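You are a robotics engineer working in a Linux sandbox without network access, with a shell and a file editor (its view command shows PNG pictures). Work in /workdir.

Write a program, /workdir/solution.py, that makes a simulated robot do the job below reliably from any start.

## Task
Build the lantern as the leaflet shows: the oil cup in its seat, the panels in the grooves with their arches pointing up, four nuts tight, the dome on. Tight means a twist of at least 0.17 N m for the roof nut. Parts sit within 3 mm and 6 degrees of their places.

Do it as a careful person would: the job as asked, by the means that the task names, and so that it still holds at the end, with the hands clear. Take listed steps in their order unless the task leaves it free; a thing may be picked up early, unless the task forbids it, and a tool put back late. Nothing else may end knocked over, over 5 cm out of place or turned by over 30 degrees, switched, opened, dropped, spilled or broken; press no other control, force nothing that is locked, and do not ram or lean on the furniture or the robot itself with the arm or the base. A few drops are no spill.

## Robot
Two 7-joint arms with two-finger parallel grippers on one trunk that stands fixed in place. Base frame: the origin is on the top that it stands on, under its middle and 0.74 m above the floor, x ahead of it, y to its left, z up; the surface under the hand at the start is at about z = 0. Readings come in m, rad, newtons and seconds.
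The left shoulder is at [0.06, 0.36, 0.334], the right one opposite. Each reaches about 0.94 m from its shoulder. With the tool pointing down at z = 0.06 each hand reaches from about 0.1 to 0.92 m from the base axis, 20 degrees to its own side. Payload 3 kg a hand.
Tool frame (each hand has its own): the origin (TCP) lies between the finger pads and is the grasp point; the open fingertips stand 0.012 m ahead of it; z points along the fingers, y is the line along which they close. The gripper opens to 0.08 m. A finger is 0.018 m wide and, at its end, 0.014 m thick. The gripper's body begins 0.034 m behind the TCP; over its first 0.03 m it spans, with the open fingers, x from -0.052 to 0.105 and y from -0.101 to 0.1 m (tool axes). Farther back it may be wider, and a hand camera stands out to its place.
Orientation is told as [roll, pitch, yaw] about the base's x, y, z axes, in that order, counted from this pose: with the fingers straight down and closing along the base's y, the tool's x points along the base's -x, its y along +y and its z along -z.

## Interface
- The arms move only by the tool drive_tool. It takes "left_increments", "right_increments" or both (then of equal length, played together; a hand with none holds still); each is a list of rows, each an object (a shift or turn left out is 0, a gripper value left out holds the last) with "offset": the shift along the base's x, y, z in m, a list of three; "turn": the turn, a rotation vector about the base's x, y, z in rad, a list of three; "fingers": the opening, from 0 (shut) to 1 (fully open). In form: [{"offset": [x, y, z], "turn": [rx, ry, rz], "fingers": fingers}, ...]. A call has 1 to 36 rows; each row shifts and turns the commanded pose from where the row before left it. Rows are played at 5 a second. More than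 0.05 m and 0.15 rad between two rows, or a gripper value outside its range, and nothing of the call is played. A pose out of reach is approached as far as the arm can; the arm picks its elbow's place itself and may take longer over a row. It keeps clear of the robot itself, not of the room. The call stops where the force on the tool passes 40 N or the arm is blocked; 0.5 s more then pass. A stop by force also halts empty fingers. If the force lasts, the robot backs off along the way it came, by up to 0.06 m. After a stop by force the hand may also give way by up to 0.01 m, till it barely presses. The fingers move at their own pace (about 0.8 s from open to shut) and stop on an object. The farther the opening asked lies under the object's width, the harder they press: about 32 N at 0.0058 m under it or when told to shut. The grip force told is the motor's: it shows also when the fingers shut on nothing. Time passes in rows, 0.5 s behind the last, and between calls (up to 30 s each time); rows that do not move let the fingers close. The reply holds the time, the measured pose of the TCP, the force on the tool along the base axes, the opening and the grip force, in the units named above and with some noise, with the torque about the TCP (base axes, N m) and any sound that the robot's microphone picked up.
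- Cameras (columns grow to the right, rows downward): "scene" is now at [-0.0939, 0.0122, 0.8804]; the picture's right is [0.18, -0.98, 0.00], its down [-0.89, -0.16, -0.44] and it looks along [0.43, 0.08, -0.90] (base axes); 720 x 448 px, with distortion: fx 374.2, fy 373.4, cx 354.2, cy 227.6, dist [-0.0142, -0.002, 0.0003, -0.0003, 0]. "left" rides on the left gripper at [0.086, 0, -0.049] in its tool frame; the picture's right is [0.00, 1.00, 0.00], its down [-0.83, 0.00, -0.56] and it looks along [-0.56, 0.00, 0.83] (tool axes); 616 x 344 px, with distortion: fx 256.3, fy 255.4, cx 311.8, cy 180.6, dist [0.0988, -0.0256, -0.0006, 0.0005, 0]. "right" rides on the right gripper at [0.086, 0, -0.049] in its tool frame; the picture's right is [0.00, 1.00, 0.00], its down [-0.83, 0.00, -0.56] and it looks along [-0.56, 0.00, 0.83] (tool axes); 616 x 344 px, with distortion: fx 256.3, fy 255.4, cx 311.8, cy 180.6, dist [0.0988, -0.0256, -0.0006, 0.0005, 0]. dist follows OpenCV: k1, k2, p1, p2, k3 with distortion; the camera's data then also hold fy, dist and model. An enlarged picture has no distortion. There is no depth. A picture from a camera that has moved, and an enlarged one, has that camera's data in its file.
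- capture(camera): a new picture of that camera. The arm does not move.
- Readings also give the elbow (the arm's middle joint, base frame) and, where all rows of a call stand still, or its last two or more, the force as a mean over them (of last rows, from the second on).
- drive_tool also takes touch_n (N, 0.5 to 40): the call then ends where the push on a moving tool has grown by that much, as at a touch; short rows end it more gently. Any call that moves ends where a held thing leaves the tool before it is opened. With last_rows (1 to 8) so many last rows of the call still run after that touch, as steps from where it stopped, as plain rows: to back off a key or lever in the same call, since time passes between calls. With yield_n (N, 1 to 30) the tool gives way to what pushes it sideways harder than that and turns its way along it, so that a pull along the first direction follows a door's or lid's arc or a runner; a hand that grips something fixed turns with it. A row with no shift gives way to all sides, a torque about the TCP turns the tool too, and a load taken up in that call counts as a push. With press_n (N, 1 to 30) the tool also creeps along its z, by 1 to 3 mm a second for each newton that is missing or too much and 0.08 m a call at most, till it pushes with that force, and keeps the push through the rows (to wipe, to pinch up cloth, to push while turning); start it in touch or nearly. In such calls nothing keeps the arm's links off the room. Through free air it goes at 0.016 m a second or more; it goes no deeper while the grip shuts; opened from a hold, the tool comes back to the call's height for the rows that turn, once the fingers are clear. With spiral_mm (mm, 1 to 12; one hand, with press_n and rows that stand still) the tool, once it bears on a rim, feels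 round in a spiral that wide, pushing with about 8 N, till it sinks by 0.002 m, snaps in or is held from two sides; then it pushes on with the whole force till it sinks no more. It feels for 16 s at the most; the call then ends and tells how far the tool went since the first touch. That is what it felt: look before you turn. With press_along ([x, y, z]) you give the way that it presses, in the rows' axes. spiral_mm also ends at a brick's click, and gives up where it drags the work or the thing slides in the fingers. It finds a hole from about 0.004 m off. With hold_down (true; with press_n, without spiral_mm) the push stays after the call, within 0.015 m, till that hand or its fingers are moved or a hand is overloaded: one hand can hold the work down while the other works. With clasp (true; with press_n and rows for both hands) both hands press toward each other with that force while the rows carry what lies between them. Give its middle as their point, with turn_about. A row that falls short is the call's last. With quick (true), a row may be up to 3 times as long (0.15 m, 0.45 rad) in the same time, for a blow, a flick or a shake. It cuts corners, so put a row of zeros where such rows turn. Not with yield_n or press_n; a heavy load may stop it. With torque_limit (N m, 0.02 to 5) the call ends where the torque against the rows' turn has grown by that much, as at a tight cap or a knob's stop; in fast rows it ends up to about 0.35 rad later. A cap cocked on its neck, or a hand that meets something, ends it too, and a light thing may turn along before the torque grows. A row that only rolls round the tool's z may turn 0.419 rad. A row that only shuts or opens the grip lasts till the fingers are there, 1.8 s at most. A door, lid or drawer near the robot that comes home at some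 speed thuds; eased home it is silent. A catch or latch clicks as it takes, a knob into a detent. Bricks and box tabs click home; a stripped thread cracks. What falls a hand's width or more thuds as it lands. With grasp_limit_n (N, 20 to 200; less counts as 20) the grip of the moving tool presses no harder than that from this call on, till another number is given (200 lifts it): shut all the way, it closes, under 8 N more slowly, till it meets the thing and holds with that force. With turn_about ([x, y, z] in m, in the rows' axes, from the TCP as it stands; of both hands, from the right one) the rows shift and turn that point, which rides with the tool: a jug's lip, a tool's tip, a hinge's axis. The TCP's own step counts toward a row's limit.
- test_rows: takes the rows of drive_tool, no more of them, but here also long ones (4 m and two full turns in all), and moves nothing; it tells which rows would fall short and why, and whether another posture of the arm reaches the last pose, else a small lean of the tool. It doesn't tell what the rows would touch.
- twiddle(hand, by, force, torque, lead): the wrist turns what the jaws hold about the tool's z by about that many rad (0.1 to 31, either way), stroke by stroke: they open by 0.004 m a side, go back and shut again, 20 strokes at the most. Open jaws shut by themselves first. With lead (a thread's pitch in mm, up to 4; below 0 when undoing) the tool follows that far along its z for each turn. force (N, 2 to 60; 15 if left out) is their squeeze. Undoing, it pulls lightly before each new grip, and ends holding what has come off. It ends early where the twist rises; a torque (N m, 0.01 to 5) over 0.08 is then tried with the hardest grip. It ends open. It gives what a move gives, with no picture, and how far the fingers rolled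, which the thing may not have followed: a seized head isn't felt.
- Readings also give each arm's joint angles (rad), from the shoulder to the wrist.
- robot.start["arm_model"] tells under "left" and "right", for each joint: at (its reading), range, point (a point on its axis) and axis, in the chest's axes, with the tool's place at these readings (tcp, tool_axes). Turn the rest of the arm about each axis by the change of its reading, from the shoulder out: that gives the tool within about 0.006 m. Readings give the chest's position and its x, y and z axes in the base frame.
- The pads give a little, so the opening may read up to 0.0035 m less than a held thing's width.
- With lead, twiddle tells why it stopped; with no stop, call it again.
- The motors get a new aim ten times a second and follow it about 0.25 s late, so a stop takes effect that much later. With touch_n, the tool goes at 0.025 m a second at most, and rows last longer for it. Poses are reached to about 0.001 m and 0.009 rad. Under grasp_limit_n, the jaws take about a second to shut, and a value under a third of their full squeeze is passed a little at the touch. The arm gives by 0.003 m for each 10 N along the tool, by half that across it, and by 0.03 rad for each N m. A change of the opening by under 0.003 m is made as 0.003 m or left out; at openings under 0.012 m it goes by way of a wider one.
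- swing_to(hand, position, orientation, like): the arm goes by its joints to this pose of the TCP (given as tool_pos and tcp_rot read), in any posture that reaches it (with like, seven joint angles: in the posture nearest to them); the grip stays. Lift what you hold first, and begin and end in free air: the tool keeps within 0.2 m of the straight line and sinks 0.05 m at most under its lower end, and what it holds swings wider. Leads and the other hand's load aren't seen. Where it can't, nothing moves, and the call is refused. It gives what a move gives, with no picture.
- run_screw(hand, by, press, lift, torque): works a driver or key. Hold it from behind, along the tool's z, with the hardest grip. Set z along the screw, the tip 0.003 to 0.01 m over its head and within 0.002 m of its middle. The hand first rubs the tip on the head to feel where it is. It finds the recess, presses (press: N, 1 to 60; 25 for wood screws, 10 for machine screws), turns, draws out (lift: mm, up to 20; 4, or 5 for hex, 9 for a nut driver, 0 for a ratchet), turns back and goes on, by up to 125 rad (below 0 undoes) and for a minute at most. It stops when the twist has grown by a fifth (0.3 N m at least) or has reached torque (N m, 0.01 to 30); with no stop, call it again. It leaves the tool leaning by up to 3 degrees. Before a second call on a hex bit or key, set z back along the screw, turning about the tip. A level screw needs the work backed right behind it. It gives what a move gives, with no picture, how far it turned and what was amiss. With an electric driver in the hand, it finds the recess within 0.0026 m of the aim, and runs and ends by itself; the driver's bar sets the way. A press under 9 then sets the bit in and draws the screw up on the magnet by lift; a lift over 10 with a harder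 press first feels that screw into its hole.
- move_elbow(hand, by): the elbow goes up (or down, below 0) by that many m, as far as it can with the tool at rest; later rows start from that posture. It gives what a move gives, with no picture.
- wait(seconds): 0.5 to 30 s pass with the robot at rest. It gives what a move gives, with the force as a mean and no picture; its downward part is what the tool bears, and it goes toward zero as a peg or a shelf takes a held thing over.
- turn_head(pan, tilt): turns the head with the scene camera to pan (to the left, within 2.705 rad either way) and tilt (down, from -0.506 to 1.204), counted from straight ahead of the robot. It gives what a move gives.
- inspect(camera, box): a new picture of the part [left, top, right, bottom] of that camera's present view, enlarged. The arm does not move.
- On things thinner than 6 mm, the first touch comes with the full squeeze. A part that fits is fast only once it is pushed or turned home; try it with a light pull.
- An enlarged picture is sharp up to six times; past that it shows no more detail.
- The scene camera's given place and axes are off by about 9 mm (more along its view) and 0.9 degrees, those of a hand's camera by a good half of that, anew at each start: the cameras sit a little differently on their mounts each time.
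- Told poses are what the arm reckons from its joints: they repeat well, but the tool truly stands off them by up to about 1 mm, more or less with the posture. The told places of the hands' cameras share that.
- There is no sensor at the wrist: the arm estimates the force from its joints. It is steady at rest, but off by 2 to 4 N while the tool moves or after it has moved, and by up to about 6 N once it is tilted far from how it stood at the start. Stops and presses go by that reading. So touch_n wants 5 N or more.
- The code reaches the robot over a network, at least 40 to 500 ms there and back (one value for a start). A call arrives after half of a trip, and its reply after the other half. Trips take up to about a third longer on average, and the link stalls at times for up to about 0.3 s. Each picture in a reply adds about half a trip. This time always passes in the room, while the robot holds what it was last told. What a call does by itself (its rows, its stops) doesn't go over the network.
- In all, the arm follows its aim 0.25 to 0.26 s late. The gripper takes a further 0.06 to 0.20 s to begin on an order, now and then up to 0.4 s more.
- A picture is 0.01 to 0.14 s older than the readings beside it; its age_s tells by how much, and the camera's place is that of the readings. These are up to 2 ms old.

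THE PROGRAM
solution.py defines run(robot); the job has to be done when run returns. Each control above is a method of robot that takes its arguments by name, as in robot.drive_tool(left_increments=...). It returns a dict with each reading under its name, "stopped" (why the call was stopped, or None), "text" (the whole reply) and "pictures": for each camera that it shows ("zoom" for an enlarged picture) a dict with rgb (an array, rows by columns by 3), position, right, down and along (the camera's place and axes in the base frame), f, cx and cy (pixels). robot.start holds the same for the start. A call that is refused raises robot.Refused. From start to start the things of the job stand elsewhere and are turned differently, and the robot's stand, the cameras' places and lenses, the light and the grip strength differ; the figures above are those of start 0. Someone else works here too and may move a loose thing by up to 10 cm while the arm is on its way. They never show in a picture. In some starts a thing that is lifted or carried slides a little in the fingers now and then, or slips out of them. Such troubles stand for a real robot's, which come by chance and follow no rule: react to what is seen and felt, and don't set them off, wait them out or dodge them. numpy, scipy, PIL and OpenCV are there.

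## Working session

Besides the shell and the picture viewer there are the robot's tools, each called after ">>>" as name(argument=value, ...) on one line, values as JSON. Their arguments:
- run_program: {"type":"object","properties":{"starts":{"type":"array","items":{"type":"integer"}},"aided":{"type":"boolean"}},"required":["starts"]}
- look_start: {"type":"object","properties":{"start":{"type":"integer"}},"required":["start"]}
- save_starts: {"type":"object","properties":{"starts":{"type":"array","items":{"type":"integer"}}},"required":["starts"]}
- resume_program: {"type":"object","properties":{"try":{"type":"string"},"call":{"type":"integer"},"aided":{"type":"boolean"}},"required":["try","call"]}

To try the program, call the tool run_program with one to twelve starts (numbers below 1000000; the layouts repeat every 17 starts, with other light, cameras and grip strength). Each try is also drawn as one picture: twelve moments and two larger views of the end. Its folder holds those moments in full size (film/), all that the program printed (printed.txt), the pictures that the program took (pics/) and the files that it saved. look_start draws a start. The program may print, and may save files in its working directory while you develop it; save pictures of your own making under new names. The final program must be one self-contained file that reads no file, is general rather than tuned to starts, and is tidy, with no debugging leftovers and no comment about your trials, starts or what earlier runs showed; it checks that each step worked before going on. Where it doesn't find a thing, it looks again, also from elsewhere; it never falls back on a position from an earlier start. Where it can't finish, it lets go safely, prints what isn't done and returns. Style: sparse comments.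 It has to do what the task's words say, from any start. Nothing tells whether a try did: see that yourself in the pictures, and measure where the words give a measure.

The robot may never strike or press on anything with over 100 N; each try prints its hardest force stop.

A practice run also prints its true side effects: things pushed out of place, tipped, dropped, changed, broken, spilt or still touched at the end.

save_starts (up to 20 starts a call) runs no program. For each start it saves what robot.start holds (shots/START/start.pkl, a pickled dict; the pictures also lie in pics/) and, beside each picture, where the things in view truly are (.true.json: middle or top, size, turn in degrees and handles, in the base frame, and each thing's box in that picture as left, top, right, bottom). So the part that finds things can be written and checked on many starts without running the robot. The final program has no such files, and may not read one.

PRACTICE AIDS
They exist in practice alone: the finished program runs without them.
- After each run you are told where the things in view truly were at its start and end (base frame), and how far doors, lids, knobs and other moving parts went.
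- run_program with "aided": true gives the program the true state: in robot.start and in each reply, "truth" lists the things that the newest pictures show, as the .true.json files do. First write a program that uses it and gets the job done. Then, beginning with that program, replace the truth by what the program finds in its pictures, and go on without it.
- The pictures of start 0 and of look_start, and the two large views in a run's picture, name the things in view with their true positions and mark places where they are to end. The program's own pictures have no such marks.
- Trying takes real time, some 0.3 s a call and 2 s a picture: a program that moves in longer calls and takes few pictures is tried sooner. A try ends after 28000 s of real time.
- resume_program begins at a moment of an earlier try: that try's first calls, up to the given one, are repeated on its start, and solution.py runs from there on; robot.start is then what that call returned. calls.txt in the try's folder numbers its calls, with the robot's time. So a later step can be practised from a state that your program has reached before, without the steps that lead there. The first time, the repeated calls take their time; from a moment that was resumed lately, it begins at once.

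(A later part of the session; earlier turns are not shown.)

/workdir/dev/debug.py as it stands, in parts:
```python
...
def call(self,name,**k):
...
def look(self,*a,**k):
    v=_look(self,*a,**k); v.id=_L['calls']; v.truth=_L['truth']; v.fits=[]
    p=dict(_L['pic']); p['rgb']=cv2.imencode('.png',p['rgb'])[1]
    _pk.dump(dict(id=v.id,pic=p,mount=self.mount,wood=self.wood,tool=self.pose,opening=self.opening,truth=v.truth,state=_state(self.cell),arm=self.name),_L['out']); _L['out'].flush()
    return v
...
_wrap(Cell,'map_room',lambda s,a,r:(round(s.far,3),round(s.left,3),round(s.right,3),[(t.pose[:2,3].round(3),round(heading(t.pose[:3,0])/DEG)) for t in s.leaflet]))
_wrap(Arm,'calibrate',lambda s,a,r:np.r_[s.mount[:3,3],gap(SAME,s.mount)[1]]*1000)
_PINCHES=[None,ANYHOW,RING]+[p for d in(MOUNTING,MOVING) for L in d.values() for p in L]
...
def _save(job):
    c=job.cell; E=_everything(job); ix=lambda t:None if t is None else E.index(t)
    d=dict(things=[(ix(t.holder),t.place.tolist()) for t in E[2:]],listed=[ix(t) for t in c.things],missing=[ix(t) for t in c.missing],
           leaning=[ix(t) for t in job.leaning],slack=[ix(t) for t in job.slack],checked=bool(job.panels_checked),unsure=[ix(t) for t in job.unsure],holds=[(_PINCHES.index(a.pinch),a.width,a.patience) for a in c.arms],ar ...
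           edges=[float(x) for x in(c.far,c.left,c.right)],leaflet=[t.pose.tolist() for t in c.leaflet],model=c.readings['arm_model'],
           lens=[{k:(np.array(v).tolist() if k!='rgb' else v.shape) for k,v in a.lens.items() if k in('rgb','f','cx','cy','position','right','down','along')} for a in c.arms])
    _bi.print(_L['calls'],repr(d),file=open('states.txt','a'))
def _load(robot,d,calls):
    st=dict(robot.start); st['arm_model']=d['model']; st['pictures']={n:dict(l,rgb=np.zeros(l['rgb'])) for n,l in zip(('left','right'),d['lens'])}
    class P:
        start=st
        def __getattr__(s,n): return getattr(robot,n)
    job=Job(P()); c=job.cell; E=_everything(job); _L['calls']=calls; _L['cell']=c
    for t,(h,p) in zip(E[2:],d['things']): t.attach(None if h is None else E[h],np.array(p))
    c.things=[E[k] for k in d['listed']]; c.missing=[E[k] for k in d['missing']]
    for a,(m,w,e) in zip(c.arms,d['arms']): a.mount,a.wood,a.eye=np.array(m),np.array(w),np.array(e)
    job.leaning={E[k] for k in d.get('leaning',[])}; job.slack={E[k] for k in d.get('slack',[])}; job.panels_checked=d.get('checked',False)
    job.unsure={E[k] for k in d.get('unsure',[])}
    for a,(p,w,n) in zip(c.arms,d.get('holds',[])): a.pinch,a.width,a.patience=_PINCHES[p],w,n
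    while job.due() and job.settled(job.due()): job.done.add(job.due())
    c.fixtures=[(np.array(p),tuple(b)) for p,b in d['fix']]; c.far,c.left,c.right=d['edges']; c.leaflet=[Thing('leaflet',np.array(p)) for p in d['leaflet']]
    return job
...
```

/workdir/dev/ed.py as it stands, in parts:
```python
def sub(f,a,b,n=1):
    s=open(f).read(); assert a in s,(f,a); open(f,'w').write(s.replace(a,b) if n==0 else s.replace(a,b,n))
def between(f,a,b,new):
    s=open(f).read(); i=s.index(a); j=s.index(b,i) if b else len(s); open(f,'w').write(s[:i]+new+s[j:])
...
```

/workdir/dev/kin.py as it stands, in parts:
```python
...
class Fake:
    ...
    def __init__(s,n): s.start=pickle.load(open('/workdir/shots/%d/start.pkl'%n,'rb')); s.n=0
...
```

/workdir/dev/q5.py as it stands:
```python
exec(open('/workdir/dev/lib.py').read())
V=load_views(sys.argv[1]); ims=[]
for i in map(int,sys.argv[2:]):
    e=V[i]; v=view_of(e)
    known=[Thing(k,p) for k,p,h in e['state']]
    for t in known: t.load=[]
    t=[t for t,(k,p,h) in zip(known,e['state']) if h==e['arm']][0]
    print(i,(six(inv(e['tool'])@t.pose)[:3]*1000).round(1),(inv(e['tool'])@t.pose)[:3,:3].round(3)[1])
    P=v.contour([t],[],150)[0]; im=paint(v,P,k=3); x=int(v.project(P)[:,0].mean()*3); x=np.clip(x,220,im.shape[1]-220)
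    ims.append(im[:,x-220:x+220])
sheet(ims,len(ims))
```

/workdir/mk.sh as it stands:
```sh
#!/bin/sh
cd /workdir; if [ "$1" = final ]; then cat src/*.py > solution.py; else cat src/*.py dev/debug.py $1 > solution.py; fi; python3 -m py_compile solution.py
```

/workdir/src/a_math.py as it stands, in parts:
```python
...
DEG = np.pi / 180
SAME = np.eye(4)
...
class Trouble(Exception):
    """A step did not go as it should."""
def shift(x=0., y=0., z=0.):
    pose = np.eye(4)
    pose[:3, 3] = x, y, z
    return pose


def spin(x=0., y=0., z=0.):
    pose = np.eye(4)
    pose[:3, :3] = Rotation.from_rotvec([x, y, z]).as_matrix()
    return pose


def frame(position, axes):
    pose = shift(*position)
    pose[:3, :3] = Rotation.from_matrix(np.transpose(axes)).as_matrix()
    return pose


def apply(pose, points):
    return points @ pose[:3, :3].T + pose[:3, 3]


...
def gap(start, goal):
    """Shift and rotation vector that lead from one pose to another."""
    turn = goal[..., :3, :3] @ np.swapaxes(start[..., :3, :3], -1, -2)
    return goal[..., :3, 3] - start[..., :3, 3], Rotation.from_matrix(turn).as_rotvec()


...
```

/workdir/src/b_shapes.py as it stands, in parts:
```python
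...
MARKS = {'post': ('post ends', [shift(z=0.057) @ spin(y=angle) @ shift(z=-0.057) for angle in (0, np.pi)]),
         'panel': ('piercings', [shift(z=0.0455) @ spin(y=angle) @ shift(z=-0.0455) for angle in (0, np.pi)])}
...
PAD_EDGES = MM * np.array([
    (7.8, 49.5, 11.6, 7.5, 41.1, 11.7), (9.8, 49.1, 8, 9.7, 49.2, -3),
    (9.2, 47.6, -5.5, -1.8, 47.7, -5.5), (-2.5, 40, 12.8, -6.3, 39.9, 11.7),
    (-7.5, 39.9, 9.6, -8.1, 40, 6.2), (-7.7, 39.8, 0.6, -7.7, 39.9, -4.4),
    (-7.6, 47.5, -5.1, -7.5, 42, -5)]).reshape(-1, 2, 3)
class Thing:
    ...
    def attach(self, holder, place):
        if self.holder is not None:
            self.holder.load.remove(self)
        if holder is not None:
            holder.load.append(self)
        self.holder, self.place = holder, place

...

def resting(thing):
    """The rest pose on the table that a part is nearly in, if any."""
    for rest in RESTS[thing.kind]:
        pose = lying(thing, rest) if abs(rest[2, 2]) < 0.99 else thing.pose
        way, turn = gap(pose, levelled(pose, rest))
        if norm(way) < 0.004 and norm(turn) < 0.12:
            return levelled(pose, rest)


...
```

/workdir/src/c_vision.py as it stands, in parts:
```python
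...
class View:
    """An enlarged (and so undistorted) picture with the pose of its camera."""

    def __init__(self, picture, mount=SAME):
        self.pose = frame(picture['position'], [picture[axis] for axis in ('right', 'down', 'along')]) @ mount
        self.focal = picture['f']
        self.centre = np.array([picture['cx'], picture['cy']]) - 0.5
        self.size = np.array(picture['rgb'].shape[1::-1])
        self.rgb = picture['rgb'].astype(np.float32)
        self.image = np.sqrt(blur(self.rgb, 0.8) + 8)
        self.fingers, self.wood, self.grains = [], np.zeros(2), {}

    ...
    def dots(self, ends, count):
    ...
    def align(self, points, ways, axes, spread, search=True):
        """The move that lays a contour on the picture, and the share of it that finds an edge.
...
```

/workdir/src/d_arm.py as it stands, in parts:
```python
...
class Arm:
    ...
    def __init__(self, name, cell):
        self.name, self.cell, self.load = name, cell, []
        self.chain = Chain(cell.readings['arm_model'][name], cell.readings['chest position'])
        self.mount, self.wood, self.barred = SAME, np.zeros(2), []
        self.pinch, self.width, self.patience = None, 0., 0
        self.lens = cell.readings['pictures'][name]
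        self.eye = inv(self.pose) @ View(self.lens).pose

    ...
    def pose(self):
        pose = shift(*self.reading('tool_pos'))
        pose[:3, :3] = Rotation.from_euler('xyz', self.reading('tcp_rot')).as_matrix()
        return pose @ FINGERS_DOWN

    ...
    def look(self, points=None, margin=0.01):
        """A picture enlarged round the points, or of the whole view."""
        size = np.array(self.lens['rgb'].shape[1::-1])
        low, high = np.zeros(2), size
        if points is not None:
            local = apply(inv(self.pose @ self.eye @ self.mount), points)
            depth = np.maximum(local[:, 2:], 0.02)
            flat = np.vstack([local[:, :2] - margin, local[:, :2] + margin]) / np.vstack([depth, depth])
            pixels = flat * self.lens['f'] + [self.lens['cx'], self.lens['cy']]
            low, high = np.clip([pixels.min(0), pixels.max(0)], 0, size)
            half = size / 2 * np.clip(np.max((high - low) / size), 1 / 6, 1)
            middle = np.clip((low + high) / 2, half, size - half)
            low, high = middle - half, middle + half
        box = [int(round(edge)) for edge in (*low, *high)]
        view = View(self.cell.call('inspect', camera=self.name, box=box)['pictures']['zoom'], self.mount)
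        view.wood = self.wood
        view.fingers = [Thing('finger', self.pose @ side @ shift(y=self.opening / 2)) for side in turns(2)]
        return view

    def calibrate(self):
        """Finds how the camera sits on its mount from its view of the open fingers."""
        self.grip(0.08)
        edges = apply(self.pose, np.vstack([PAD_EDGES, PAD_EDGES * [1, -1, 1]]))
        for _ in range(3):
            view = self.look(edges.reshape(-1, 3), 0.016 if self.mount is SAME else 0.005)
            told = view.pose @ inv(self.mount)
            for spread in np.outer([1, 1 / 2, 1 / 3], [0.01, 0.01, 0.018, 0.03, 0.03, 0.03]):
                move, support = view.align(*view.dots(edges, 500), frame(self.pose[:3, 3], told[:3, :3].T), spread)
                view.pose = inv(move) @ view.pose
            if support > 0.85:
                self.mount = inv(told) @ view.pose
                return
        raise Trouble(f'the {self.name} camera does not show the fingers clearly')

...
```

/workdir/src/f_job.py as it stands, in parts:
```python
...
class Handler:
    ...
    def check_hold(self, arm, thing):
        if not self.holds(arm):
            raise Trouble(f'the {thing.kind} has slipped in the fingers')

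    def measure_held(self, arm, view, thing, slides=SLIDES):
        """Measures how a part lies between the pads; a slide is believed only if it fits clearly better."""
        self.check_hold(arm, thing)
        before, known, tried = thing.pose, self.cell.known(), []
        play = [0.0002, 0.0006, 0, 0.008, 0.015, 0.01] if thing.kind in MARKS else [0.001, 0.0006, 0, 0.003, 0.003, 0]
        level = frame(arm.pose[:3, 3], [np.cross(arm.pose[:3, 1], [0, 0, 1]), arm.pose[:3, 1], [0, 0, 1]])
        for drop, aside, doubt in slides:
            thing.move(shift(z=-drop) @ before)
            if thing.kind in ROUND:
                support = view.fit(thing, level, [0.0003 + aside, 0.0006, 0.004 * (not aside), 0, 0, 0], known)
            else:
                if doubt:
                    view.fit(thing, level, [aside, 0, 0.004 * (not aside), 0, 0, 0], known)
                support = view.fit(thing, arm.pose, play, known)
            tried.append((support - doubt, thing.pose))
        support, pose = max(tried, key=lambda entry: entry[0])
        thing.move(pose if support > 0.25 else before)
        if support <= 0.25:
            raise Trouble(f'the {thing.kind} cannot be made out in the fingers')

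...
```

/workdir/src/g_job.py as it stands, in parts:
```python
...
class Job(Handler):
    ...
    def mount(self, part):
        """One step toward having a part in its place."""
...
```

```bash
cd /workdir && cat dev/q6.py; cat dev/lib.py; cat dev/ed.py; grep -n "View(" -r src dev/*.py | grep -v "^dev/[a-p][0-9]" | head -20; ls runs | tail -5
```

```text
exec(open('/workdir/dev/lib.py').read())
for run in sys.argv[1:]:
    V=load_views(run)
    for arm in('left','right'):
        E=[e for e in V.values() if e['arm']==arm]
        if len(E)<20: continue
        X=[];W=[]
        for e in E:
            p=e['pic']; C=inv(e['tool'])@np.r_[p['position'],1]; X.append(C[:3]); W.append(e['tool'][:3,:3])
        X=np.array(X)*1000; W=np.array(W)
        # model: rigid + offset fixed in the world
        A=np.concatenate([np.tile(np.eye(3),(len(X),1,1)),W.swapaxes(1,2)],2).reshape(-1,6); x=np.linalg.lstsq(A,X.ravel(),rcond=1e-2)[0]
        print(run,arm,len(X),'mean',X.mean(0),'sd',X.std(0),'range',np.ptp(X,axis=0),'| world offset',x[3:],'res',(X.ravel()-A@x).reshape(-1,3).std(0))
import glob,pickle,sys,time
for f in sorted(glob.glob('/workdir/src/*.py')): exec(compile(open(f).read(),f,'exec'))
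np.set_printoptions(precision=2,suppress=True,linewidth=170)
def paint(v,P,k=2,col=(255,0,0),im=None,gamma=.75):
    if im is None: im=cv2.resize((255*(v.rgb/255)**gamma).astype(np.uint8),None,fx=k,fy=k,interpolation=cv2.INTER_CUBIC)
    for u in v.project(P):
        if np.all(np.abs(u)<5000): cv2.circle(im,tuple(((u+.5)*k*16-8).astype(int)),12,col,-1,cv2.LINE_AA,4)
    return im
def sheet(ims,cols,f='/workdir/v/a.png'):
    h=max(i.shape[0] for i in ims); w=max(i.shape[1] for i in ims)
    ims=[np.pad(i,((0,h-i.shape[0]),(0,w-i.shape[1]),(0,0))) for i in ims]; ims+=[ims[0]*0]*(-len(ims)%cols)
    cv2.imwrite(f,np.vstack([np.hstack(ims[i:i+cols]) for i in range(0,len(ims),cols)])[...,::-1])
def six(M): return np.r_[M[:3,3],Rotation.from_matrix(M[:3,:3]).as_rotvec()]
def M6(x): return shift(*x[:3])@spin(*x[3:])
def tool_of(pic): 
    T=np.eye(4); T[:3,3],T[:3,:3]=pic['pose']; return T
KIND={'lantern base':'base','oil cup':'cup','lantern roof':'roof','lantern dome':'dome','roof nut':'nut','grooved post':'post','pierced panel':'panel','post rack':'post rack','panel rack':'panel rack'}
def true_things(truth):
    out=[]; by={}
    for t in truth: by.setdefault(t['name'],[]).append(t)
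    for n,L in by.items():
        k=KIND.get(n)
        if k in('post','panel'):
            if len(L)==4: out.append(Thing(k+' rack',shift(*np.mean([t['centre'] for t in L],0)[:2])@spin(z=L[0]['yaw']*DEG)))
        elif k and 'rack' not in k:
            for t in L:
                T=shift(*t['centre'][:2])@spin(z=t['yaw']*DEG)
                out.append(Thing(k,T@shift(-.0167,0,.0132)@spin(y=93*DEG) if k=='nut' else T))
    return out
def all_truth(V):
    out=[]
    for pic in V.values():
        for t in pic['truth']:
            if not any(u['name']==t['name'] and norm(np.subtract(u['centre'],t['centre']))<.01 for u in out): out.append(t)
    return out
def finger_mount(pic):
    T=tool_of(pic); mount=SAME
    for it in range(3):
        v=View(pic,mount); P,W=v.dots(apply(T,np.vstack([PAD_EDGES,PAD_EDGES*[1,-1,1]])),500)
        mv,sup=v.align(P,W,frame(T[:3,3],v.pose[:3,:3].T),np.array([.01,.01,.018,.03,.03,.03])/(1+it)); mount=mount@inv(v.pose)@inv(mv)@v.pose
    return mount
def wood_of(v):
    g=np.stack(np.meshgrid(np.arange(.2,.5,.005),np.arange(-.4,.45,.005),0),-1).reshape(-1,3); u=v.project(g); u=u[v.shows(u)].astype(int)
    return np.median(v.tints()[u[:,1],u[:,0]],0)
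def load_views(run):
    f=open(run+'/views.pkl','rb'); V={}
    while 1:
        try: e=pickle.load(f)
        except Exception: break
        if 'id' in e: V[e['id']]=e
    return V
def view_of(e):
    p=dict(e['pic']); p['rgb']=cv2.imdecode(p['rgb'],1); v=View(p,e['mount']); v.wood=e['wood']
    v.fingers=[Thing('finger', e['tool'] @ side @ shift(y=e['opening'] / 2)) for side in turns(2)]; return v
def sub(f,a,b,n=1):
    s=open(f).read(); assert a in s,(f,a); open(f,'w').write(s.replace(a,b) if n==0 else s.replace(a,b,n))
def between(f,a,b,new):
    s=open(f).read(); i=s.index(a); j=s.index(b,i) if b else len(s); open(f,'w').write(s[:i]+new+s[j:])
A,B,C,D,E,F,G=['/workdir/src/'+n+'.py' for n in 'a_math b_shapes c_vision d_arm e_cell f_job g_job'.split()]
src/d_arm.py:115:        self.eye = inv(self.pose) @ View(self.lens).pose
src/d_arm.py:148:        view = View(self.cell.call('inspect', camera=self.name, box=box)['pictures']['zoom'], self.mount)
dev/lib.py:39:        v=View(pic,mount); P,W=v.dots(apply(T,np.vstack([PAD_EDGES,PAD_EDGES*[1,-1,1]])),500)
dev/lib.py:53:    p=dict(e['pic']); p['rgb']=cv2.imdecode(p['rgb'],1); v=View(p,e['mount']); v.wood=e['wood']
dev/s1.py:4:    v=View(pickle.load(open(f'../runs/{run}/views.pkl','rb'))[n])
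039_start64
039_start65
039_start66
039_start67
040_start64
```

```bash
cd /workdir && cp -r src src_old7 && cat > /tmp/e.py <<'EOF'
exec(open('/workdir/dev/ed.py').read())
sub(C,'''    def __init__(self, picture, mount=SAME):
        self.pose = frame(picture['position'], [picture[axis] for axis in ('right', 'down', 'along')]) @ mount
        self.focal = picture['f']
''','''    def __init__(self, picture, pose):
        self.pose, self.focal = pose, picture['f']
''')
sub(D,'''        self.mount, self.wood, self.barred = SAME, np.zeros(2), []''','''        self.wood, self.barred = np.zeros(2), []''')
sub(D,'''        self.eye = inv(self.pose) @ View(self.lens).pose''','''        self.eye = inv(self.pose) @ frame(self.lens['position'], [self.lens[axis] for axis in ('right', 'down', 'along')])''')
sub(D,'inv(self.pose @ self.eye @ self.mount), points','inv(self.pose @ self.eye), points')
sub(D,'''        view = View(self.cell.call('inspect', camera=self.name, box=box)['pictures']['zoom'], self.mount)
''','''        picture = self.cell.call('inspect', camera=self.name, box=box)['pictures']['zoom']
        view = View(picture, self.pose @ self.eye)
''')
between(D,'''        edges = apply(self.pose, np.vstack([PAD_EDGES''','''        raise Trouble(f'the {self.name} camera does''','''        edges = np.vstack([PAD_EDGES, PAD_EDGES * [1, -1, 1]])
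        for _ in range(3):
            view = self.look(apply(self.pose, edges).reshape(-1, 3), 0.016)
            axes = frame(self.pose[:3, 3], view.pose[:3, :3].T)
            for spread in np.outer([1, 1 / 2, 1 / 3], [0.01, 0.01, 0.018, 0.03, 0.03, 0.03]):
                move, support = view.align(*view.dots(apply(self.pose, edges), 500), axes, spread)
                view.pose = inv(move) @ view.pose
            if support > 0.85:
                self.eye = inv(self.pose) @ view.pose
                return
''')
H='/workdir/dev/debug.py'
sub(H,"mount=self.mount,wood","mount=inv(frame(p['position'],[p[a] for a in('right','down','along')]))@v.pose,wood")
sub(H,"np.r_[s.mount[:3,3],gap(SAME,s.mount)[1]]*1000","np.r_[s.eye[:3,3]*1000,gap(SAME,s.eye)[1]/DEG]")
sub(H,"arms=[(a.mount.tolist(),","arms=[(SAME.tolist(),")
sub(H,"a.mount,a.wood,a.eye=np.array(m),np.array(w),np.array(e)","a.wood,a.eye=np.array(w),np.array(e)@np.array(m)")
L='/workdir/dev/lib.py'
sub(L,"v=View(p,e['mount'])","v=View(p,frame(p['position'],[p[a] for a in('right','down','along')])@e['mount'])")
EOF
python3 /tmp/e.py && grep -n "\.mount\b" -r src dev/kin.py dev/faults.py dev/debug.py dev/q3.py dev/q4.py dev/q5.py show.py | cut -c1-200; cat dev/q4.py; cat dev/q3.py; cat dev/faults.py
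```

```text
src/g_job.py:478:            self.mount(part)
import os,re; os.environ['OMP_NUM_THREADS']=os.environ['OPENBLAS_NUM_THREADS']='1'
exec(open('/workdir/dev/lib.py').read())
ZS={'base':.012,'cup':.022,'roof':.01,'dome':.035,'post':.09,'nut':.015}
A=[];b=[];tag=[]
for run in sys.argv[1:]:
    if not os.path.exists(run+'/views.pkl'): continue
    V=load_views(run); seen=set()
    for l in open(run+'/log.txt'):
        m=re.search(r'fit v(\d+) (\w+) ([\d.]+) mv \[([^\]]*)\].* err \[([^\]]*)\] \S+ tilt ([\d.]+)/0',l)
        if m and m[2] in ZS and float(m[3])>.6 and int(m[1]) in V and (m[1],m[2]) not in seen:
            e=V[int(m[1])]; k=m[2]; err=np.array(m[5].split(),float); T=e['tool']; seen.add((m[1],k))
            if norm(err)>6 or abs(err[2])>.8: continue
            c=[P for kk,P,h in e['state'] if kk==k]
            if k=='base' and any(kk=='roof' and h=='base' for kk,P,h in e['state']): continue
            if not c: continue
            P=min(c,key=lambda P:norm(P[:2,3]-T[:2,3])); p=P[:3,3]+[0,0,ZS[k]]
            eye=np.array(e['pic']['position']); J=[]
            for j in range(6):
                M=T@M6(np.eye(6)[j]*1e-4)@inv(T); e2,p2=apply(M,eye),apply(M,p); r=p2-e2
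                J.append(((e2+r*(p[2]-e2[2])/r[2])-p)[:2]/1e-4)
            A.append(np.array(J).T); b.append(err[:2]*MM); tag.append((run,e['arm'],k,np.arctan2(-T[2,0],-T[2,2])/DEG))
A=np.array(A); b=np.array(b); print(len(A))
tl=np.array([abs(t[3]) for t in tag]); w=np.where(tl>30,3,np.where(tl>10,1.5,1))
for cols in ([0,1],[0,1,2],[0,1,2,4],[0,1,2,3,4,5]):
    X=(A*w[:,None,None]).reshape(-1,6)[:,cols]; x=np.linalg.lstsq(X,(b*w[:,None]).ravel(),rcond=None)[0]; r=b-A[:,:,cols]@x
    print(cols,(x*1000).round(2),'rms',(np.sqrt((r**2).mean())/MM).round(2),'steep',(np.sqrt((r[tl>30]**2).mean())/MM).round(2),(tl>30).sum())
print('before',np.sqrt((b**2).mean())/MM,np.sqrt((b[tl>30]**2).mean())/MM)
import collections
G=collections.defaultdict(list)
for i,t in enumerate(tag): G[t[:2]].append(i)
for k,I in G.items():
    if len(I)>15:
        X=(A[I]*w[I,None,None]).reshape(-1,6)[:,[0,1,2]]; x=np.linalg.lstsq(np.vstack([X,.5*np.eye(3)]),np.r_[(b[I]*w[I,None]).ravel(),0,0,0],rcond=None)[0]; print(k,len(I),(x/MM).round(1),(np.sqrt(((b[I]-A[I][:,:,:3]@x)**2).mean())/MM).round(1))
import os,re; os.environ['OMP_NUM_THREADS']=os.environ['OPENBLAS_NUM_THREADS']='1'
exec(open('/workdir/dev/lib.py').read())
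rows=[]
for run in sys.argv[1:]:
    if not os.path.exists(run+'/views.pkl'): continue
    V=load_views(run)
    for l in open(run+'/log.txt'):
        m=re.search(r'fit v(\d+) (\w+\*?) ([\d.]+) mv .* err \[([^\]]*)\]',l)
        if m and float(m[3])>.6 and int(m[1]) in V:
            e=V[int(m[1])]; k=m[2].strip('*'); err=np.array(m[4].split(),float); T=e['tool']
            if norm(err)>6: continue
            lev=frame(T[:3,3],[np.cross(T[:3,1],[0,0,-1]),T[:3,1],[0,0,-1]])
            rows.append((run,e['arm'],m[2],np.arctan2(-T[2,0],-T[2,2])/DEG,T[2,3],*(lev[:3,:3].T@err)))
import collections
G=collections.defaultdict(list)
for r in rows:
    if r[2] in('base','post','post*','cup','cup*','roof','roof*','dome','dome*','panel','panel*'): G[r[2],int(np.round(r[3]/25)*25),int(r[4]/.05)*50].append(r[5:])
for k in sorted(G):
    A=np.array(G[k])
    if len(A)>=8: print(k,len(A),A.mean(0).round(1),A.std(0).round(1))

# ---- development: let parts go on purpose to exercise the recovery
_F=dict(rg=np.random.default_rng(int(_time.time())),due=None,count={})
_ODDS={'cup':.6,'post':.5,'panel':.5,'roof':.5,'nut':.15,'dome':.6}; _SPAN=(1,9)
_call2=Cell.call
def call(self,name,**k):
    arm=next((a for a in self.arms if a.load and (k.get('hand')==a.name or a.name+'_increments' in k)),None); rg=_F['rg']
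    if arm and name in('drive_tool','swing_to'):
        t=arm.load[0]
        if _F.get('thing') is not t:
            _F['thing']=t; _F['due']=rg.integers(*_SPAN) if rg.random()<_ODDS[t.kind] and not _F['count'].get(t) else None
        if _F['due'] is not None:
            _F['due']-=1
            if _F['due']<0:
                key=arm.name+'_increments'; _F['due']=None; _F['count'][t]=1
                if name=='drive_tool' and any('offset' in r for r in k[key]): _call2(self,name,**{**k,key:k[key][:rg.integers(1,len(k[key])+1)]})
                _log('## FAULT',t.kind,(t.pose[:3,3]/MM).round())
                _call2(self,'drive_tool',**{key:[{'fingers':min(1,(arm.opening+.004)/.08)}]+[{}]*3})
                r=dict(_call2(self,'drive_tool',**{key:[{'fingers':0}]})); r['stopped']='the held thing left the tool (injected)'; return r
    elif not any(a.load for a in self.arms): _F['thing']=None
    return _call2(self,name,**k)
Cell.call=call
```

```bash
cd /workdir && cat > /tmp/e.py <<'EOF'
exec(open('/workdir/dev/ed.py').read())
sub(F,'''        self.check_hold(arm, thing)
        before, known, tried = thing.pose''','''        self.check_hold(arm, thing)
        if thing.kind in MARKS:
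            thing.attach(arm, squared(thing.place))
        before, known, tried = thing.pose''')
sub(B,'''def resting(thing):''','''def squared(place):
    """A place in the tool frame, corrected so that the part's faces lie flat on the pads."""
    normal = place[:3, np.abs(place[1, :3]).argmax()]
    place = spin(*np.cross(normal * np.sign(normal[1]), [0, 1, 0])) @ place
    return shift(y=-place[1, 3]) @ place


def resting(thing):''')
EOF
python3 /tmp/e.py && ./mk.sh && cat sum.sh && cat dev/kin.py | grep -n "mount\|View" | head
```

```text
#!/bin/sh
# sum.sh runs... : what was unusual
for r in "$@"; do echo "== $r"; python3 - $r <<'Q'
import sys,re
out=[];tw=0;last=None
for l in open(sys.argv[1]+'/log.txt'):
    m=re.match(r'\[(\d+) \d+s\] (.*)',l)
    if not m: continue
    n,t=m[1],m[2].replace('## ','')
    if t.startswith('twiddle'):
        tw+=1
        if 'None' not in t: out.append('T%d'%tw+('' if 'twist' in t else t)); tw=0
    elif ' left [' in t:
        k=t.split()[0]; z=float(t.split('[')[1].split(']')[0].split()[2])
        if (k=='nut' and not 5<z<7) or (k!='nut' and abs(z)>1.5): out.append('%s:%s %.1f'%(n,k,z))
    elif ' felt [' in t: out.append('felt %s'%t.split('[')[1].split(']')[0].split()[2])
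    elif t.startswith('site cost '): out.append(t[:14])
    elif t.startswith(('FAULT','seek','drag','lay_down','rake','fetch','return_to','straighten','doubt','clear_round','trouble','HEARD','REFUSED','END')) or (t.startswith('STOP') and 'twist' not in t and 'left the tool' not in t and 'it sank' not in t) or ('##' in l and 'not ' in t):
        t=t.replace('; the commanded pose is now the measured one','').replace('trouble: ','!')[:(16 if t.startswith('REF') else 90)]
        if t!=last: out.append(n+':'+t.strip())
        last=t
    elif t.startswith('approach'): last=None
print(' | '.join(out))
Q
done
```

>>> run_program(starts=[64,68,69,70,71,72,73,74], aided=true)

```text
start 64: the program ran to its end; ended at 1266 s after 746 calls; force stops 0; side effects: none; picture: runs/041_start64/film.png
truly, at the start (base frame, m): lantern base middle [0.359, 0.181, 0.009], turned -32.0 degrees; oil cup middle [0.479, 0.23, 0.013], turned 138.0 degrees; lantern roof middle [0.364, -0.06, 0.009], turned 153.0 degrees; grooved post middle [0.283, 0.5, 0.064], turned -85.0 degrees; pierced panel middle [0.507, 0.423, 0.052], turned -67.0 degrees; grooved post middle [0.287, 0.448, 0.064], turned -85.0 degrees; pierced panel middle [0.544, 0.438, 0.052], turned -67.0 degrees; grooved post middle [0.291, 0.396, 0.064], turned -85.0 degrees; pierced panel middle [0.581, 0.454, 0.052], turned -67.0 degrees; grooved post middle [0.295, 0.344, 0.064], turned -85.0 degrees; pierced panel middle [0.618, 0.469, 0.052], turned -67.0 degrees; lantern dome middle [0.425, -0.213, 0.039], turned -88.0 degrees; roof nut middle [0.17, 0.121, 0.012], turned 11.0 degrees; roof nut middle [0.164, -0.047, 0.012], turned 74.0 degrees; roof nut middle [0.564, 0.21, 0.012],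 turned -165.0 degrees; roof nut middle [0.241, 0.2, 0.012], turned 162.0 degrees
truly, at the end (base frame, m): lantern base middle [0.359, 0.18, 0.009], turned -33.0 degrees; oil cup middle [0.359, 0.18, 0.026], turned -120.0 degrees; lantern roof middle [0.364, -0.06, 0.009], turned 153.0 degrees; grooved post middle [0.285, 0.495, 0.063], turned -83.0 degrees; pierced panel middle [0.507, 0.423, 0.052], turned -67.0 degrees; grooved post middle [0.292, 0.443, 0.063], turned -82.0 degrees; pierced panel middle [0.544, 0.438, 0.052], turned -67.0 degrees; grooved post middle [0.416, 0.193, 0.06], turned 148.0 degrees; pierced panel middle [0.581, 0.454, 0.052], turned -67.0 degrees; grooved post middle [0.303, 0.168, 0.06], turned -33.0 degrees; pierced panel middle [0.618, 0.469, 0.052], turned -67.0 degrees; lantern dome middle [0.425, -0.213, 0.039], turned -88.0 degrees; roof nut middle [0.241, 0.059, 0.017], turned -30.0 degrees; roof nut middle [0.22, -0.036, 0.017], turned 61.0 degrees; roof nut middle [0.499, 0.081, 0.017], turned 150.0 degrees; roof nut middle [0.58, 0.14, 0.017], turned -180.0 degrees
[742] not finished: too many troubles in one step
[746] not done: a post is not in its place
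[746] not done: a post is not in its place
[746] not done: a panel is not in its place
[746] not done: a panel is not in its place
[746] not done: a panel is not in its place
[746] not done: a panel is not in its place
[746] not done: a roof is not in its place
[746] not done: a nut is not in its place
[746] not done: a nut is not in its place
[746] not done: a nut is not in its place
[746] not done: a nut is not in its place
[746] not done: a dome is not in its place

start 68: the program ran to its end; ended at 1572 s after 692 calls; force stops 0; side effects: none; picture: runs/041_start68/film.png
truly, at the start (base frame, m): lantern base middle [0.436, 0.186, 0.009], turned 117.0 degrees; oil cup middle [0.473, -0.128, 0.013], turned -3.0 degrees; lantern roof middle [0.437, 0.024, 0.009], turned -157.0 degrees; grooved post middle [0.251, 0.398, 0.064], turned -89.0 degrees; pierced panel middle [0.318, 0.419, 0.052], turned -90.0 degrees; grooved post middle [0.252, 0.346, 0.064], turned -89.0 degrees; pierced panel middle [0.358, 0.419, 0.052], turned -90.0 degrees; grooved post middle [0.252, 0.294, 0.064], turned -89.0 degrees; pierced panel middle [0.398, 0.419, 0.052], turned -90.0 degrees; grooved post middle [0.253, 0.242, 0.064], turned -89.0 degrees; pierced panel middle [0.438, 0.42, 0.052], turned -90.0 degrees; lantern dome middle [0.366, -0.313, 0.039], turned 72.0 degrees; roof nut middle [0.26, -0.088, 0.012], turned -47.0 degrees; roof nut middle [0.474, -0.229, 0.012], turned -112.0 degrees; roof nut middle [0.173, -0.201, 0.012], turned 14.0 degrees; roof nut middle [0.239, 0.006, 0.012], turned -176.0 degrees
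truly, at the end (base frame, m): lantern base middle [0.434, 0.186, 0.009], turned 116.0 degrees; lantern roof middle [0.434, 0.185, 0.114], turned 27.0 degrees; grooved post middle [0.453, 0.24, 0.06], turned -157.0 degrees; pierced panel middle [0.452, 0.149, 0.059], turned 27.0 degrees; grooved post middle [0.38, 0.204, 0.06], turned -67.0 degrees; grooved post middle [0.415, 0.131, 0.06], turned 22.0 degrees; pierced panel middle [0.416, 0.222, 0.059], turned -153.0 degrees; grooved post middle [0.489, 0.167, 0.06], turned 114.0 degrees; pierced panel middle [0.398, 0.167, 0.059], turned 117.0 degrees; lantern dome middle [0.435, 0.185, 0.155], turned -96.0 degrees; roof nut middle [0.488, 0.167, 0.126], turned -88.0 degrees; roof nut middle [0.38, 0.203, 0.126], turned 162.0 degrees; roof nut middle [0.453, 0.24, 0.126], turned -65.0 degrees; roof nut middle [0.415, 0.131, 0.126], turned -85.0 degrees
[439] not t panels [array([0.85, 0.54, 0.84]), array([0.79, 0.9 , 0.83]), array([0.88, 0.79, 0.91]), array([0.84, 0.89, 0.76])]

start 69: the program ran to its end; ended at 1568 s after 815 calls; force stops 0; side effects: none; picture: runs/041_start69/film.png
truly, at the start (base frame, m): lantern base middle [0.611, 0.323, 0.009], turned -41.0 degrees; oil cup middle [0.39, 0.227, 0.013], turned 31.0 degrees; lantern roof middle [0.424, 0.047, 0.009], turned -91.0 degrees; grooved post middle [0.207, 0.602, 0.064], turned -80.0 degrees; pierced panel middle [0.325, 0.388, 0.052], turned -58.0 degrees; grooved post middle [0.216, 0.551, 0.064], turned -80.0 degrees; pierced panel middle [0.359, 0.409, 0.052], turned -58.0 degrees; grooved post middle [0.224, 0.5, 0.064], turned -80.0 degrees; pierced panel middle [0.393, 0.43, 0.052], turned -58.0 degrees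; grooved post middle [0.233, 0.449, 0.064], turned -80.0 degrees; pierced panel middle [0.427, 0.451, 0.052], turned -58.0 degrees; lantern dome middle [0.5, 0.173, 0.039], turned -172.0 degrees; roof nut middle [0.46, -0.103, 0.012], turned -175.0 degrees; roof nut middle [0.274, 0.168, 0.012], turned 99.0 degrees; roof nut middle [0.22, 0.192, 0.012], turned 13.0 degrees; roof nut middle [0.087, 0.101, 0.012], turned -175.0 degrees
truly, at the end (base frame, m): lantern base middle [0.543, 0.328, 0.009], turned -40.0 degrees; oil cup middle [0.544, 0.328, 0.026], turned 51.0 degrees; lantern roof middle [0.543, 0.328, 0.114], turned 141.0 degrees; grooved post middle [0.538, 0.386, 0.06], turned -132.0 degrees; pierced panel middle [0.575, 0.302, 0.059], turned -129.0 degrees; grooved post middle [0.601, 0.333, 0.06], turned 136.0 degrees; pierced panel middle [0.517, 0.297, 0.059], turned -39.0 degrees; grooved post middle [0.549, 0.27, 0.06], turned 46.0 degrees; pierced panel middle [0.512, 0.354, 0.059], turned 51.0 degrees; grooved post middle [0.486, 0.323, 0.06], turned -43.0 degrees; pierced panel middle [0.569, 0.36, 0.059], turned -39.0 degrees; lantern dome middle [0.543, 0.328, 0.155], turned 73.0 degrees; roof nut middle [0.601, 0.333, 0.125], turned -15.0 degrees; roof nut middle [0.549, 0.27, 0.125], turned -174.0 degrees; roof nut middle [0.538, 0.385, 0.126], turned -115.0 degrees; roof nut middle [0.486, 0.323, 0.126], turned -172.0 degrees
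[495] not t panels [array([0.89]), array([0.87, 0.95, 0.89]), array([0.93, 0.82, 0.97]), array([0.94, 0.83])]

start 70: the program ran to its end; ended at 1381 s after 690 calls; force stops 0; side effects: none; picture: runs/041_start70/film.png
truly, at the start (base frame, m): lantern base middle [0.37, 0.021, 0.009], turned -120.0 degrees; oil cup middle [0.232, 0.004, 0.013], turned -139.0 degrees; lantern roof middle [0.147, -0.131, 0.009], turned 147.0 degrees; grooved post middle [0.207, 0.276, 0.064], turned -87.0 degrees; pierced panel middle [0.399, 0.226, 0.052], turned -101.0 degrees; grooved post middle [0.21, 0.224, 0.064], turned -87.0 degrees; pierced panel middle [0.438, 0.219, 0.052], turned -101.0 degrees; grooved post middle [0.213, 0.172, 0.064], turned -87.0 degrees; pierced panel middle [0.478, 0.211, 0.052], turned -101.0 degrees; grooved post middle [0.215, 0.12, 0.064], turned -87.0 degrees; pierced panel middle [0.517, 0.203, 0.052], turned -101.0 degrees; lantern dome middle [0.261, -0.355, 0.039], turned 115.0 degrees; roof nut middle [0.439, -0.155, 0.012], turned -175.0 degrees; roof nut middle [0.375, -0.227, 0.012], turned 148.0 degrees; roof nut middle [0.25, -0.445, 0.012], turned -139.0 degrees; roof nut middle [0.259, -0.171, 0.012], turned -44.0 degrees
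truly, at the end (base frame, m): lantern base middle [0.37, 0.021, 0.009], turned -120.0 degrees; lantern roof middle [0.371, 0.021, 0.114], turned -29.0 degrees; grooved post middle [0.355, 0.077, 0.06], turned -124.0 degrees; pierced panel middle [0.35, -0.015, 0.059], turned -29.0 degrees; grooved post middle [0.385, -0.034, 0.06], turned 57.0 degrees; pierced panel middle [0.334, 0.041, 0.059], turned 61.0 degrees; pierced panel middle [0.406, 0.001, 0.059], turned -119.0 degrees; grooved post middle [0.314, 0.006, 0.06], turned -34.0 degrees; pierced panel middle [0.391, 0.057, 0.059], turned -29.0 degrees; lantern dome middle [0.371, 0.021, 0.155], turned 116.0 degrees; roof nut middle [0.314, 0.006, 0.125], turned 155.0 degrees; roof nut middle [0.385, -0.034, 0.126], turned -131.0 degrees; roof nut middle [0.426, 0.036, 0.125], turned 120.0 degrees; roof nut middle [0.355, 0.077, 0.125], turned -6.0 degrees
[407] not t panels [array([0.75, 0.84, 0.87]), array([0.9 , 0.82, 0.86]), array([0.9 , 0.9 , 0.84]), array([0.87, 0.86, 0.9 ])]

start 71: the program ran to its end; ended at 1372 s after 651 calls; force stops 0; side effects: none; picture: runs/041_start71/film.png
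truly, at the start (base frame, m): lantern base middle [0.314, 0.006, 0.009], turned 80.0 degrees; oil cup middle [0.253, -0.341, 0.013], turned 7.0 degrees; lantern roof middle [0.534, -0.056, 0.009], turned -90.0 degrees; grooved post middle [0.231, 0.311, 0.064], turned -112.0 degrees; pierced panel middle [0.302, 0.27, 0.052], turned -91.0 degrees; grooved post middle [0.211, 0.262, 0.064], turned -112.0 degrees; pierced panel middle [0.342, 0.27, 0.052], turned -91.0 degrees; grooved post middle [0.192, 0.214, 0.064], turned -112.0 degrees; pierced panel middle [0.382, 0.269, 0.052], turned -91.0 degrees; grooved post middle [0.172, 0.166, 0.064], turned -112.0 degrees; pierced panel middle [0.422, 0.269, 0.052], turned -91.0 degrees; lantern dome middle [0.439, -0.507, 0.039], turned 62.0 degrees; roof nut middle [0.472, -0.418, 0.012], turned -160.0 degrees; roof nut middle [0.271, -0.201, 0.012], turned 26.0 degrees; roof nut middle [0.397, -0.161, 0.012], turned 119.0 degrees; roof nut middle [0.358, -0.229, 0.012], turned 151.0 degrees
truly, at the end (base frame, m): lantern base middle [0.313, 0.01, 0.009], turned 83.0 degrees; lantern roof middle [0.314, 0.009, 0.114], turned -7.0 degrees; grooved post middle [0.277, 0.055, 0.06], turned -101.0 degrees; pierced panel middle [0.309, -0.031, 0.059], turned 174.0 degrees; grooved post middle [0.359, 0.046, 0.06], turned 169.0 degrees; pierced panel middle [0.273, 0.014, 0.059], turned -96.0 degrees; grooved post middle [0.349, -0.036, 0.06], turned 80.0 degrees; pierced panel middle [0.354, 0.005, 0.059], turned -96.0 degrees; grooved post middle [0.268, -0.026, 0.06], turned -10.0 degrees; pierced panel middle [0.319, 0.05, 0.059], turned 174.0 degrees; lantern dome middle [0.314, 0.009, 0.155], turned -34.0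 degrees; roof nut middle [0.349, -0.036, 0.126], turned 20.0 degrees; roof nut middle [0.268, -0.026, 0.126], turned -49.0 degrees; roof nut middle [0.277, 0.055, 0.126], turned -149.0 degrees; roof nut middle [0.359, 0.046, 0.125], turned -105.0 degrees
[381] not t panels [array([0.78, 0.84, 0.83]), array([0.91, 0.79, 0.87]), array([0.9 , 0.87, 0.9 ]), array([0.82, 0.82, 0.84])]

start 72: the program ran to its end; ended at 1429 s after 677 calls; force stops 0; side effects: none; picture: runs/041_start72/film.png
truly, at the start (base frame, m): lantern base middle [0.302, 0.08, 0.009], turned -31.0 degrees; oil cup middle [0.405, -0.207, 0.013], turned 143.0 degrees; lantern roof middle [0.333, -0.1, 0.009], turned -173.0 degrees; grooved post middle [0.264, 0.371, 0.064], turned -114.0 degrees; pierced panel middle [0.466, 0.288, 0.052], turned -104.0 degrees; grooved post middle [0.243, 0.323, 0.064], turned -114.0 degrees; pierced panel middle [0.505, 0.279, 0.052], turned -104.0 degrees; grooved post middle [0.223, 0.275, 0.064], turned -114.0 degrees; pierced panel middle [0.544, 0.269, 0.052], turned -104.0 degrees; grooved post middle [0.202, 0.228, 0.064], turned -114.0 degrees; pierced panel middle [0.583, 0.26, 0.052], turned -104.0 degrees; lantern dome middle [0.533, 0.002, 0.039], turned -57.0 degrees; roof nut middle [0.322, -0.227, 0.012], turned 19.0 degrees; roof nut middle [0.402, -0.391, 0.012], turned -52.0 degrees; roof nut middle [0.232, -0.091, 0.012], turned 19.0 degrees; roof nut middle [0.179, 0.044, 0.012], turned -130.0 degrees
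truly, at the end (base frame, m): lantern base middle [0.303, 0.08, 0.009], turned -32.0 degrees; lantern roof middle [0.303, 0.079, 0.114], turned 148.0 degrees; grooved post middle [0.29, 0.136, 0.06], turned -124.0 degrees; pierced panel middle [0.325, 0.114, 0.059], turned 149.0 degrees; grooved post middle [0.316, 0.023, 0.06], turned 54.0 degrees; pierced panel middle [0.338, 0.058, 0.059], turned -122.0 degrees; grooved post middle [0.36, 0.093, 0.06], turned 145.0 degrees; pierced panel middle [0.282, 0.045, 0.059], turned -31.0 degrees; grooved post middle [0.247, 0.067, 0.06], turned -36.0 degrees; pierced panel middle [0.268, 0.101, 0.059], turned -122.0 degrees; lantern dome middle [0.303, 0.079, 0.155], turned 166.0 degrees; roof nut middle [0.247, 0.066, 0.126], turned 158.0 degrees; roof nut middle [0.29, 0.136, 0.125], turned -54.0 degrees; roof nut middle [0.36, 0.093, 0.125], turned -127.0 degrees; roof nut middle [0.316, 0.023, 0.125], turned -22.0 degrees
[419] not t panels [array([0.88, 0.82, 0.79]), array([0.81, 0.88, 0.8 ]), array([0.85, 0.79, 0.79]), array([0.78, 0.86, 0.85])]

start 73: the program ran to its end; ended at 1259 s after 667 calls; force stops 0; side effects: none; picture: runs/041_start73/film.png
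truly, at the start (base frame, m): lantern base middle [0.376, -0.107, 0.009], turned 178.0 degrees; oil cup middle [0.197, -0.096, 0.013], turned -85.0 degrees; lantern roof middle [0.548, -0.047, 0.009], turned -95.0 degrees; grooved post middle [0.242, 0.28, 0.064], turned -119.0 degrees; pierced panel middle [0.471, 0.125, 0.052], turned -74.0 degrees; grooved post middle [0.216, 0.234, 0.064], turned -119.0 degrees; pierced panel middle [0.509, 0.136, 0.052], turned -74.0 degrees; grooved post middle [0.191, 0.189, 0.064], turned -119.0 degrees; pierced panel middle [0.547, 0.147, 0.052], turned -74.0 degrees; grooved post middle [0.166, 0.143, 0.064], turned -119.0 degrees; pierced panel middle [0.586, 0.159, 0.052], turned -74.0 degrees; lantern dome middle [0.305, -0.319, 0.039], turned 112.0 degrees; roof nut middle [0.254, -0.408, 0.012], turned -40.0 degrees; roof nut middle [0.456, -0.311, 0.012], turned 172.0 degrees; roof nut middle [0.248, -0.173, 0.012], turned -165.0 degrees; roof nut middle [0.3, -0.204, 0.012], turned 79.0 degrees
truly, at the end (base frame, m): lantern base middle [0.375, -0.107, 0.009], turned 178.0 degrees; lantern roof middle [0.374, -0.107, 0.114], turned -92.0 degrees; grooved post middle [0.418, -0.068, 0.06], turned 174.0 degrees; pierced panel middle [0.374, -0.148, 0.059], turned 178.0 degrees; grooved post middle [0.336, -0.065, 0.06], turned -95.0 degrees; pierced panel middle [0.334, -0.105, 0.059], turned -91.0 degrees; grooved post middle [0.414, -0.15, 0.06], turned 85.0 degrees; pierced panel middle [0.377, -0.066, 0.059], turned 179.0 degrees; grooved post middle [0.333, -0.146, 0.06], turned -6.0 degrees; pierced panel middle [0.416, -0.109, 0.059], turned -92.0 degrees; lantern dome middle [0.375, -0.107, 0.155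], turned -130.0 degrees; roof nut middle [0.414, -0.15, 0.125], turned 76.0 degrees; roof nut middle [0.336, -0.065, 0.126], turned -134.0 degrees; roof nut middle [0.418, -0.067, 0.125], turned -98.0 degrees; roof nut middle [0.333, -0.146, 0.126], turned 104.0 degrees
[420] not t panels [array([0.91, 0.85, 0.7 ]), array([0.88, 0.85, 0.86]), array([0.84, 0.88, 0.86]), array([0.94, 0.75, 0.84])]

start 74: the program ran to its end; ended at 1712 s after 825 calls; force stops 1, the hardest at 40 N; side effects: none; picture: runs/041_start74/film.png
truly, at the start (base frame, m): lantern base middle [0.467, 0.321, 0.009], turned 147.0 degrees; oil cup middle [0.407, -0.131, 0.013], turned 87.0 degrees; lantern roof middle [0.351, 0.092, 0.009], turned -42.0 degrees; pierced panel middle [0.317, 0.542, 0.052], turned -117.0 degrees; pierced panel middle [0.353, 0.524, 0.052], turned -117.0 degrees; pierced panel middle [0.388, 0.506, 0.052], turned -117.0 degrees; grooved post middle [0.233, 0.533, 0.064], turned -78.0 degrees; pierced panel middle [0.424, 0.488, 0.052], turned -117.0 degrees; lantern dome middle [0.147, 0.161, 0.039], turned -93.0 degrees; roof nut middle [0.31, 0.256, 0.012], turned -145.0 degrees; roof nut middle [0.524, 0.147, 0.012], turned 39.0 degrees; roof nut middle [0.168, 0.273, 0.012], turned 17.0 degrees; roof nut middle [0.201, 0.09, 0.012], turned 125.0 degrees; lantern leaflet middle [0.573, -0.124, 0.133], turned -88.0 degrees; panel rack middle [0.369, 0.516, 0.011], turned -117.0 degrees
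truly, at the end (base frame, m): lantern base middle [0.466, 0.322, 0.009], turned 146.0 degrees; oil cup middle [0.466, 0.321, 0.026], turned -66.0 degrees; lantern roof middle [0.466, 0.322, 0.114], turned -33.0 degrees; grooved post middle [0.523, 0.333, 0.06], turned 142.0 degrees; pierced panel middle [0.431, 0.345, 0.059], turned -123.0 degrees; grooved post middle [0.454, 0.379, 0.06], turned -128.0 degrees; pierced panel middle [0.5, 0.299, 0.059], turned -123.0 degrees; grooved post middle [0.477, 0.265, 0.06], turned 53.0 degrees; pierced panel middle [0.443, 0.288, 0.059], turned 147.0 degrees; grooved post middle [0.409, 0.31, 0.06], turned -35.0 degrees; pierced panel middle [0.489, 0.356, 0.059], turned 147.0 degrees; lantern dome middle [0.465, 0.321, 0.155], turned 159.0 degrees; roof nut middle [0.454, 0.379, 0.125], turned 58.0 degrees; roof nut middle [0.409, 0.31, 0.126], turned 153.0 degrees; roof nut middle [0.523, 0.333, 0.125], turned 136.0 degrees; roof nut middle [0.477, 0.265, 0.125], turned -88.0 degrees
[510] not t panels [array([0.83, 0.94, 0.84]), array([0.88, 0.9 , 0.85]), array([0.94, 0.9 , 0.92]), array([0.9 , 0.85, 0.91])]
```

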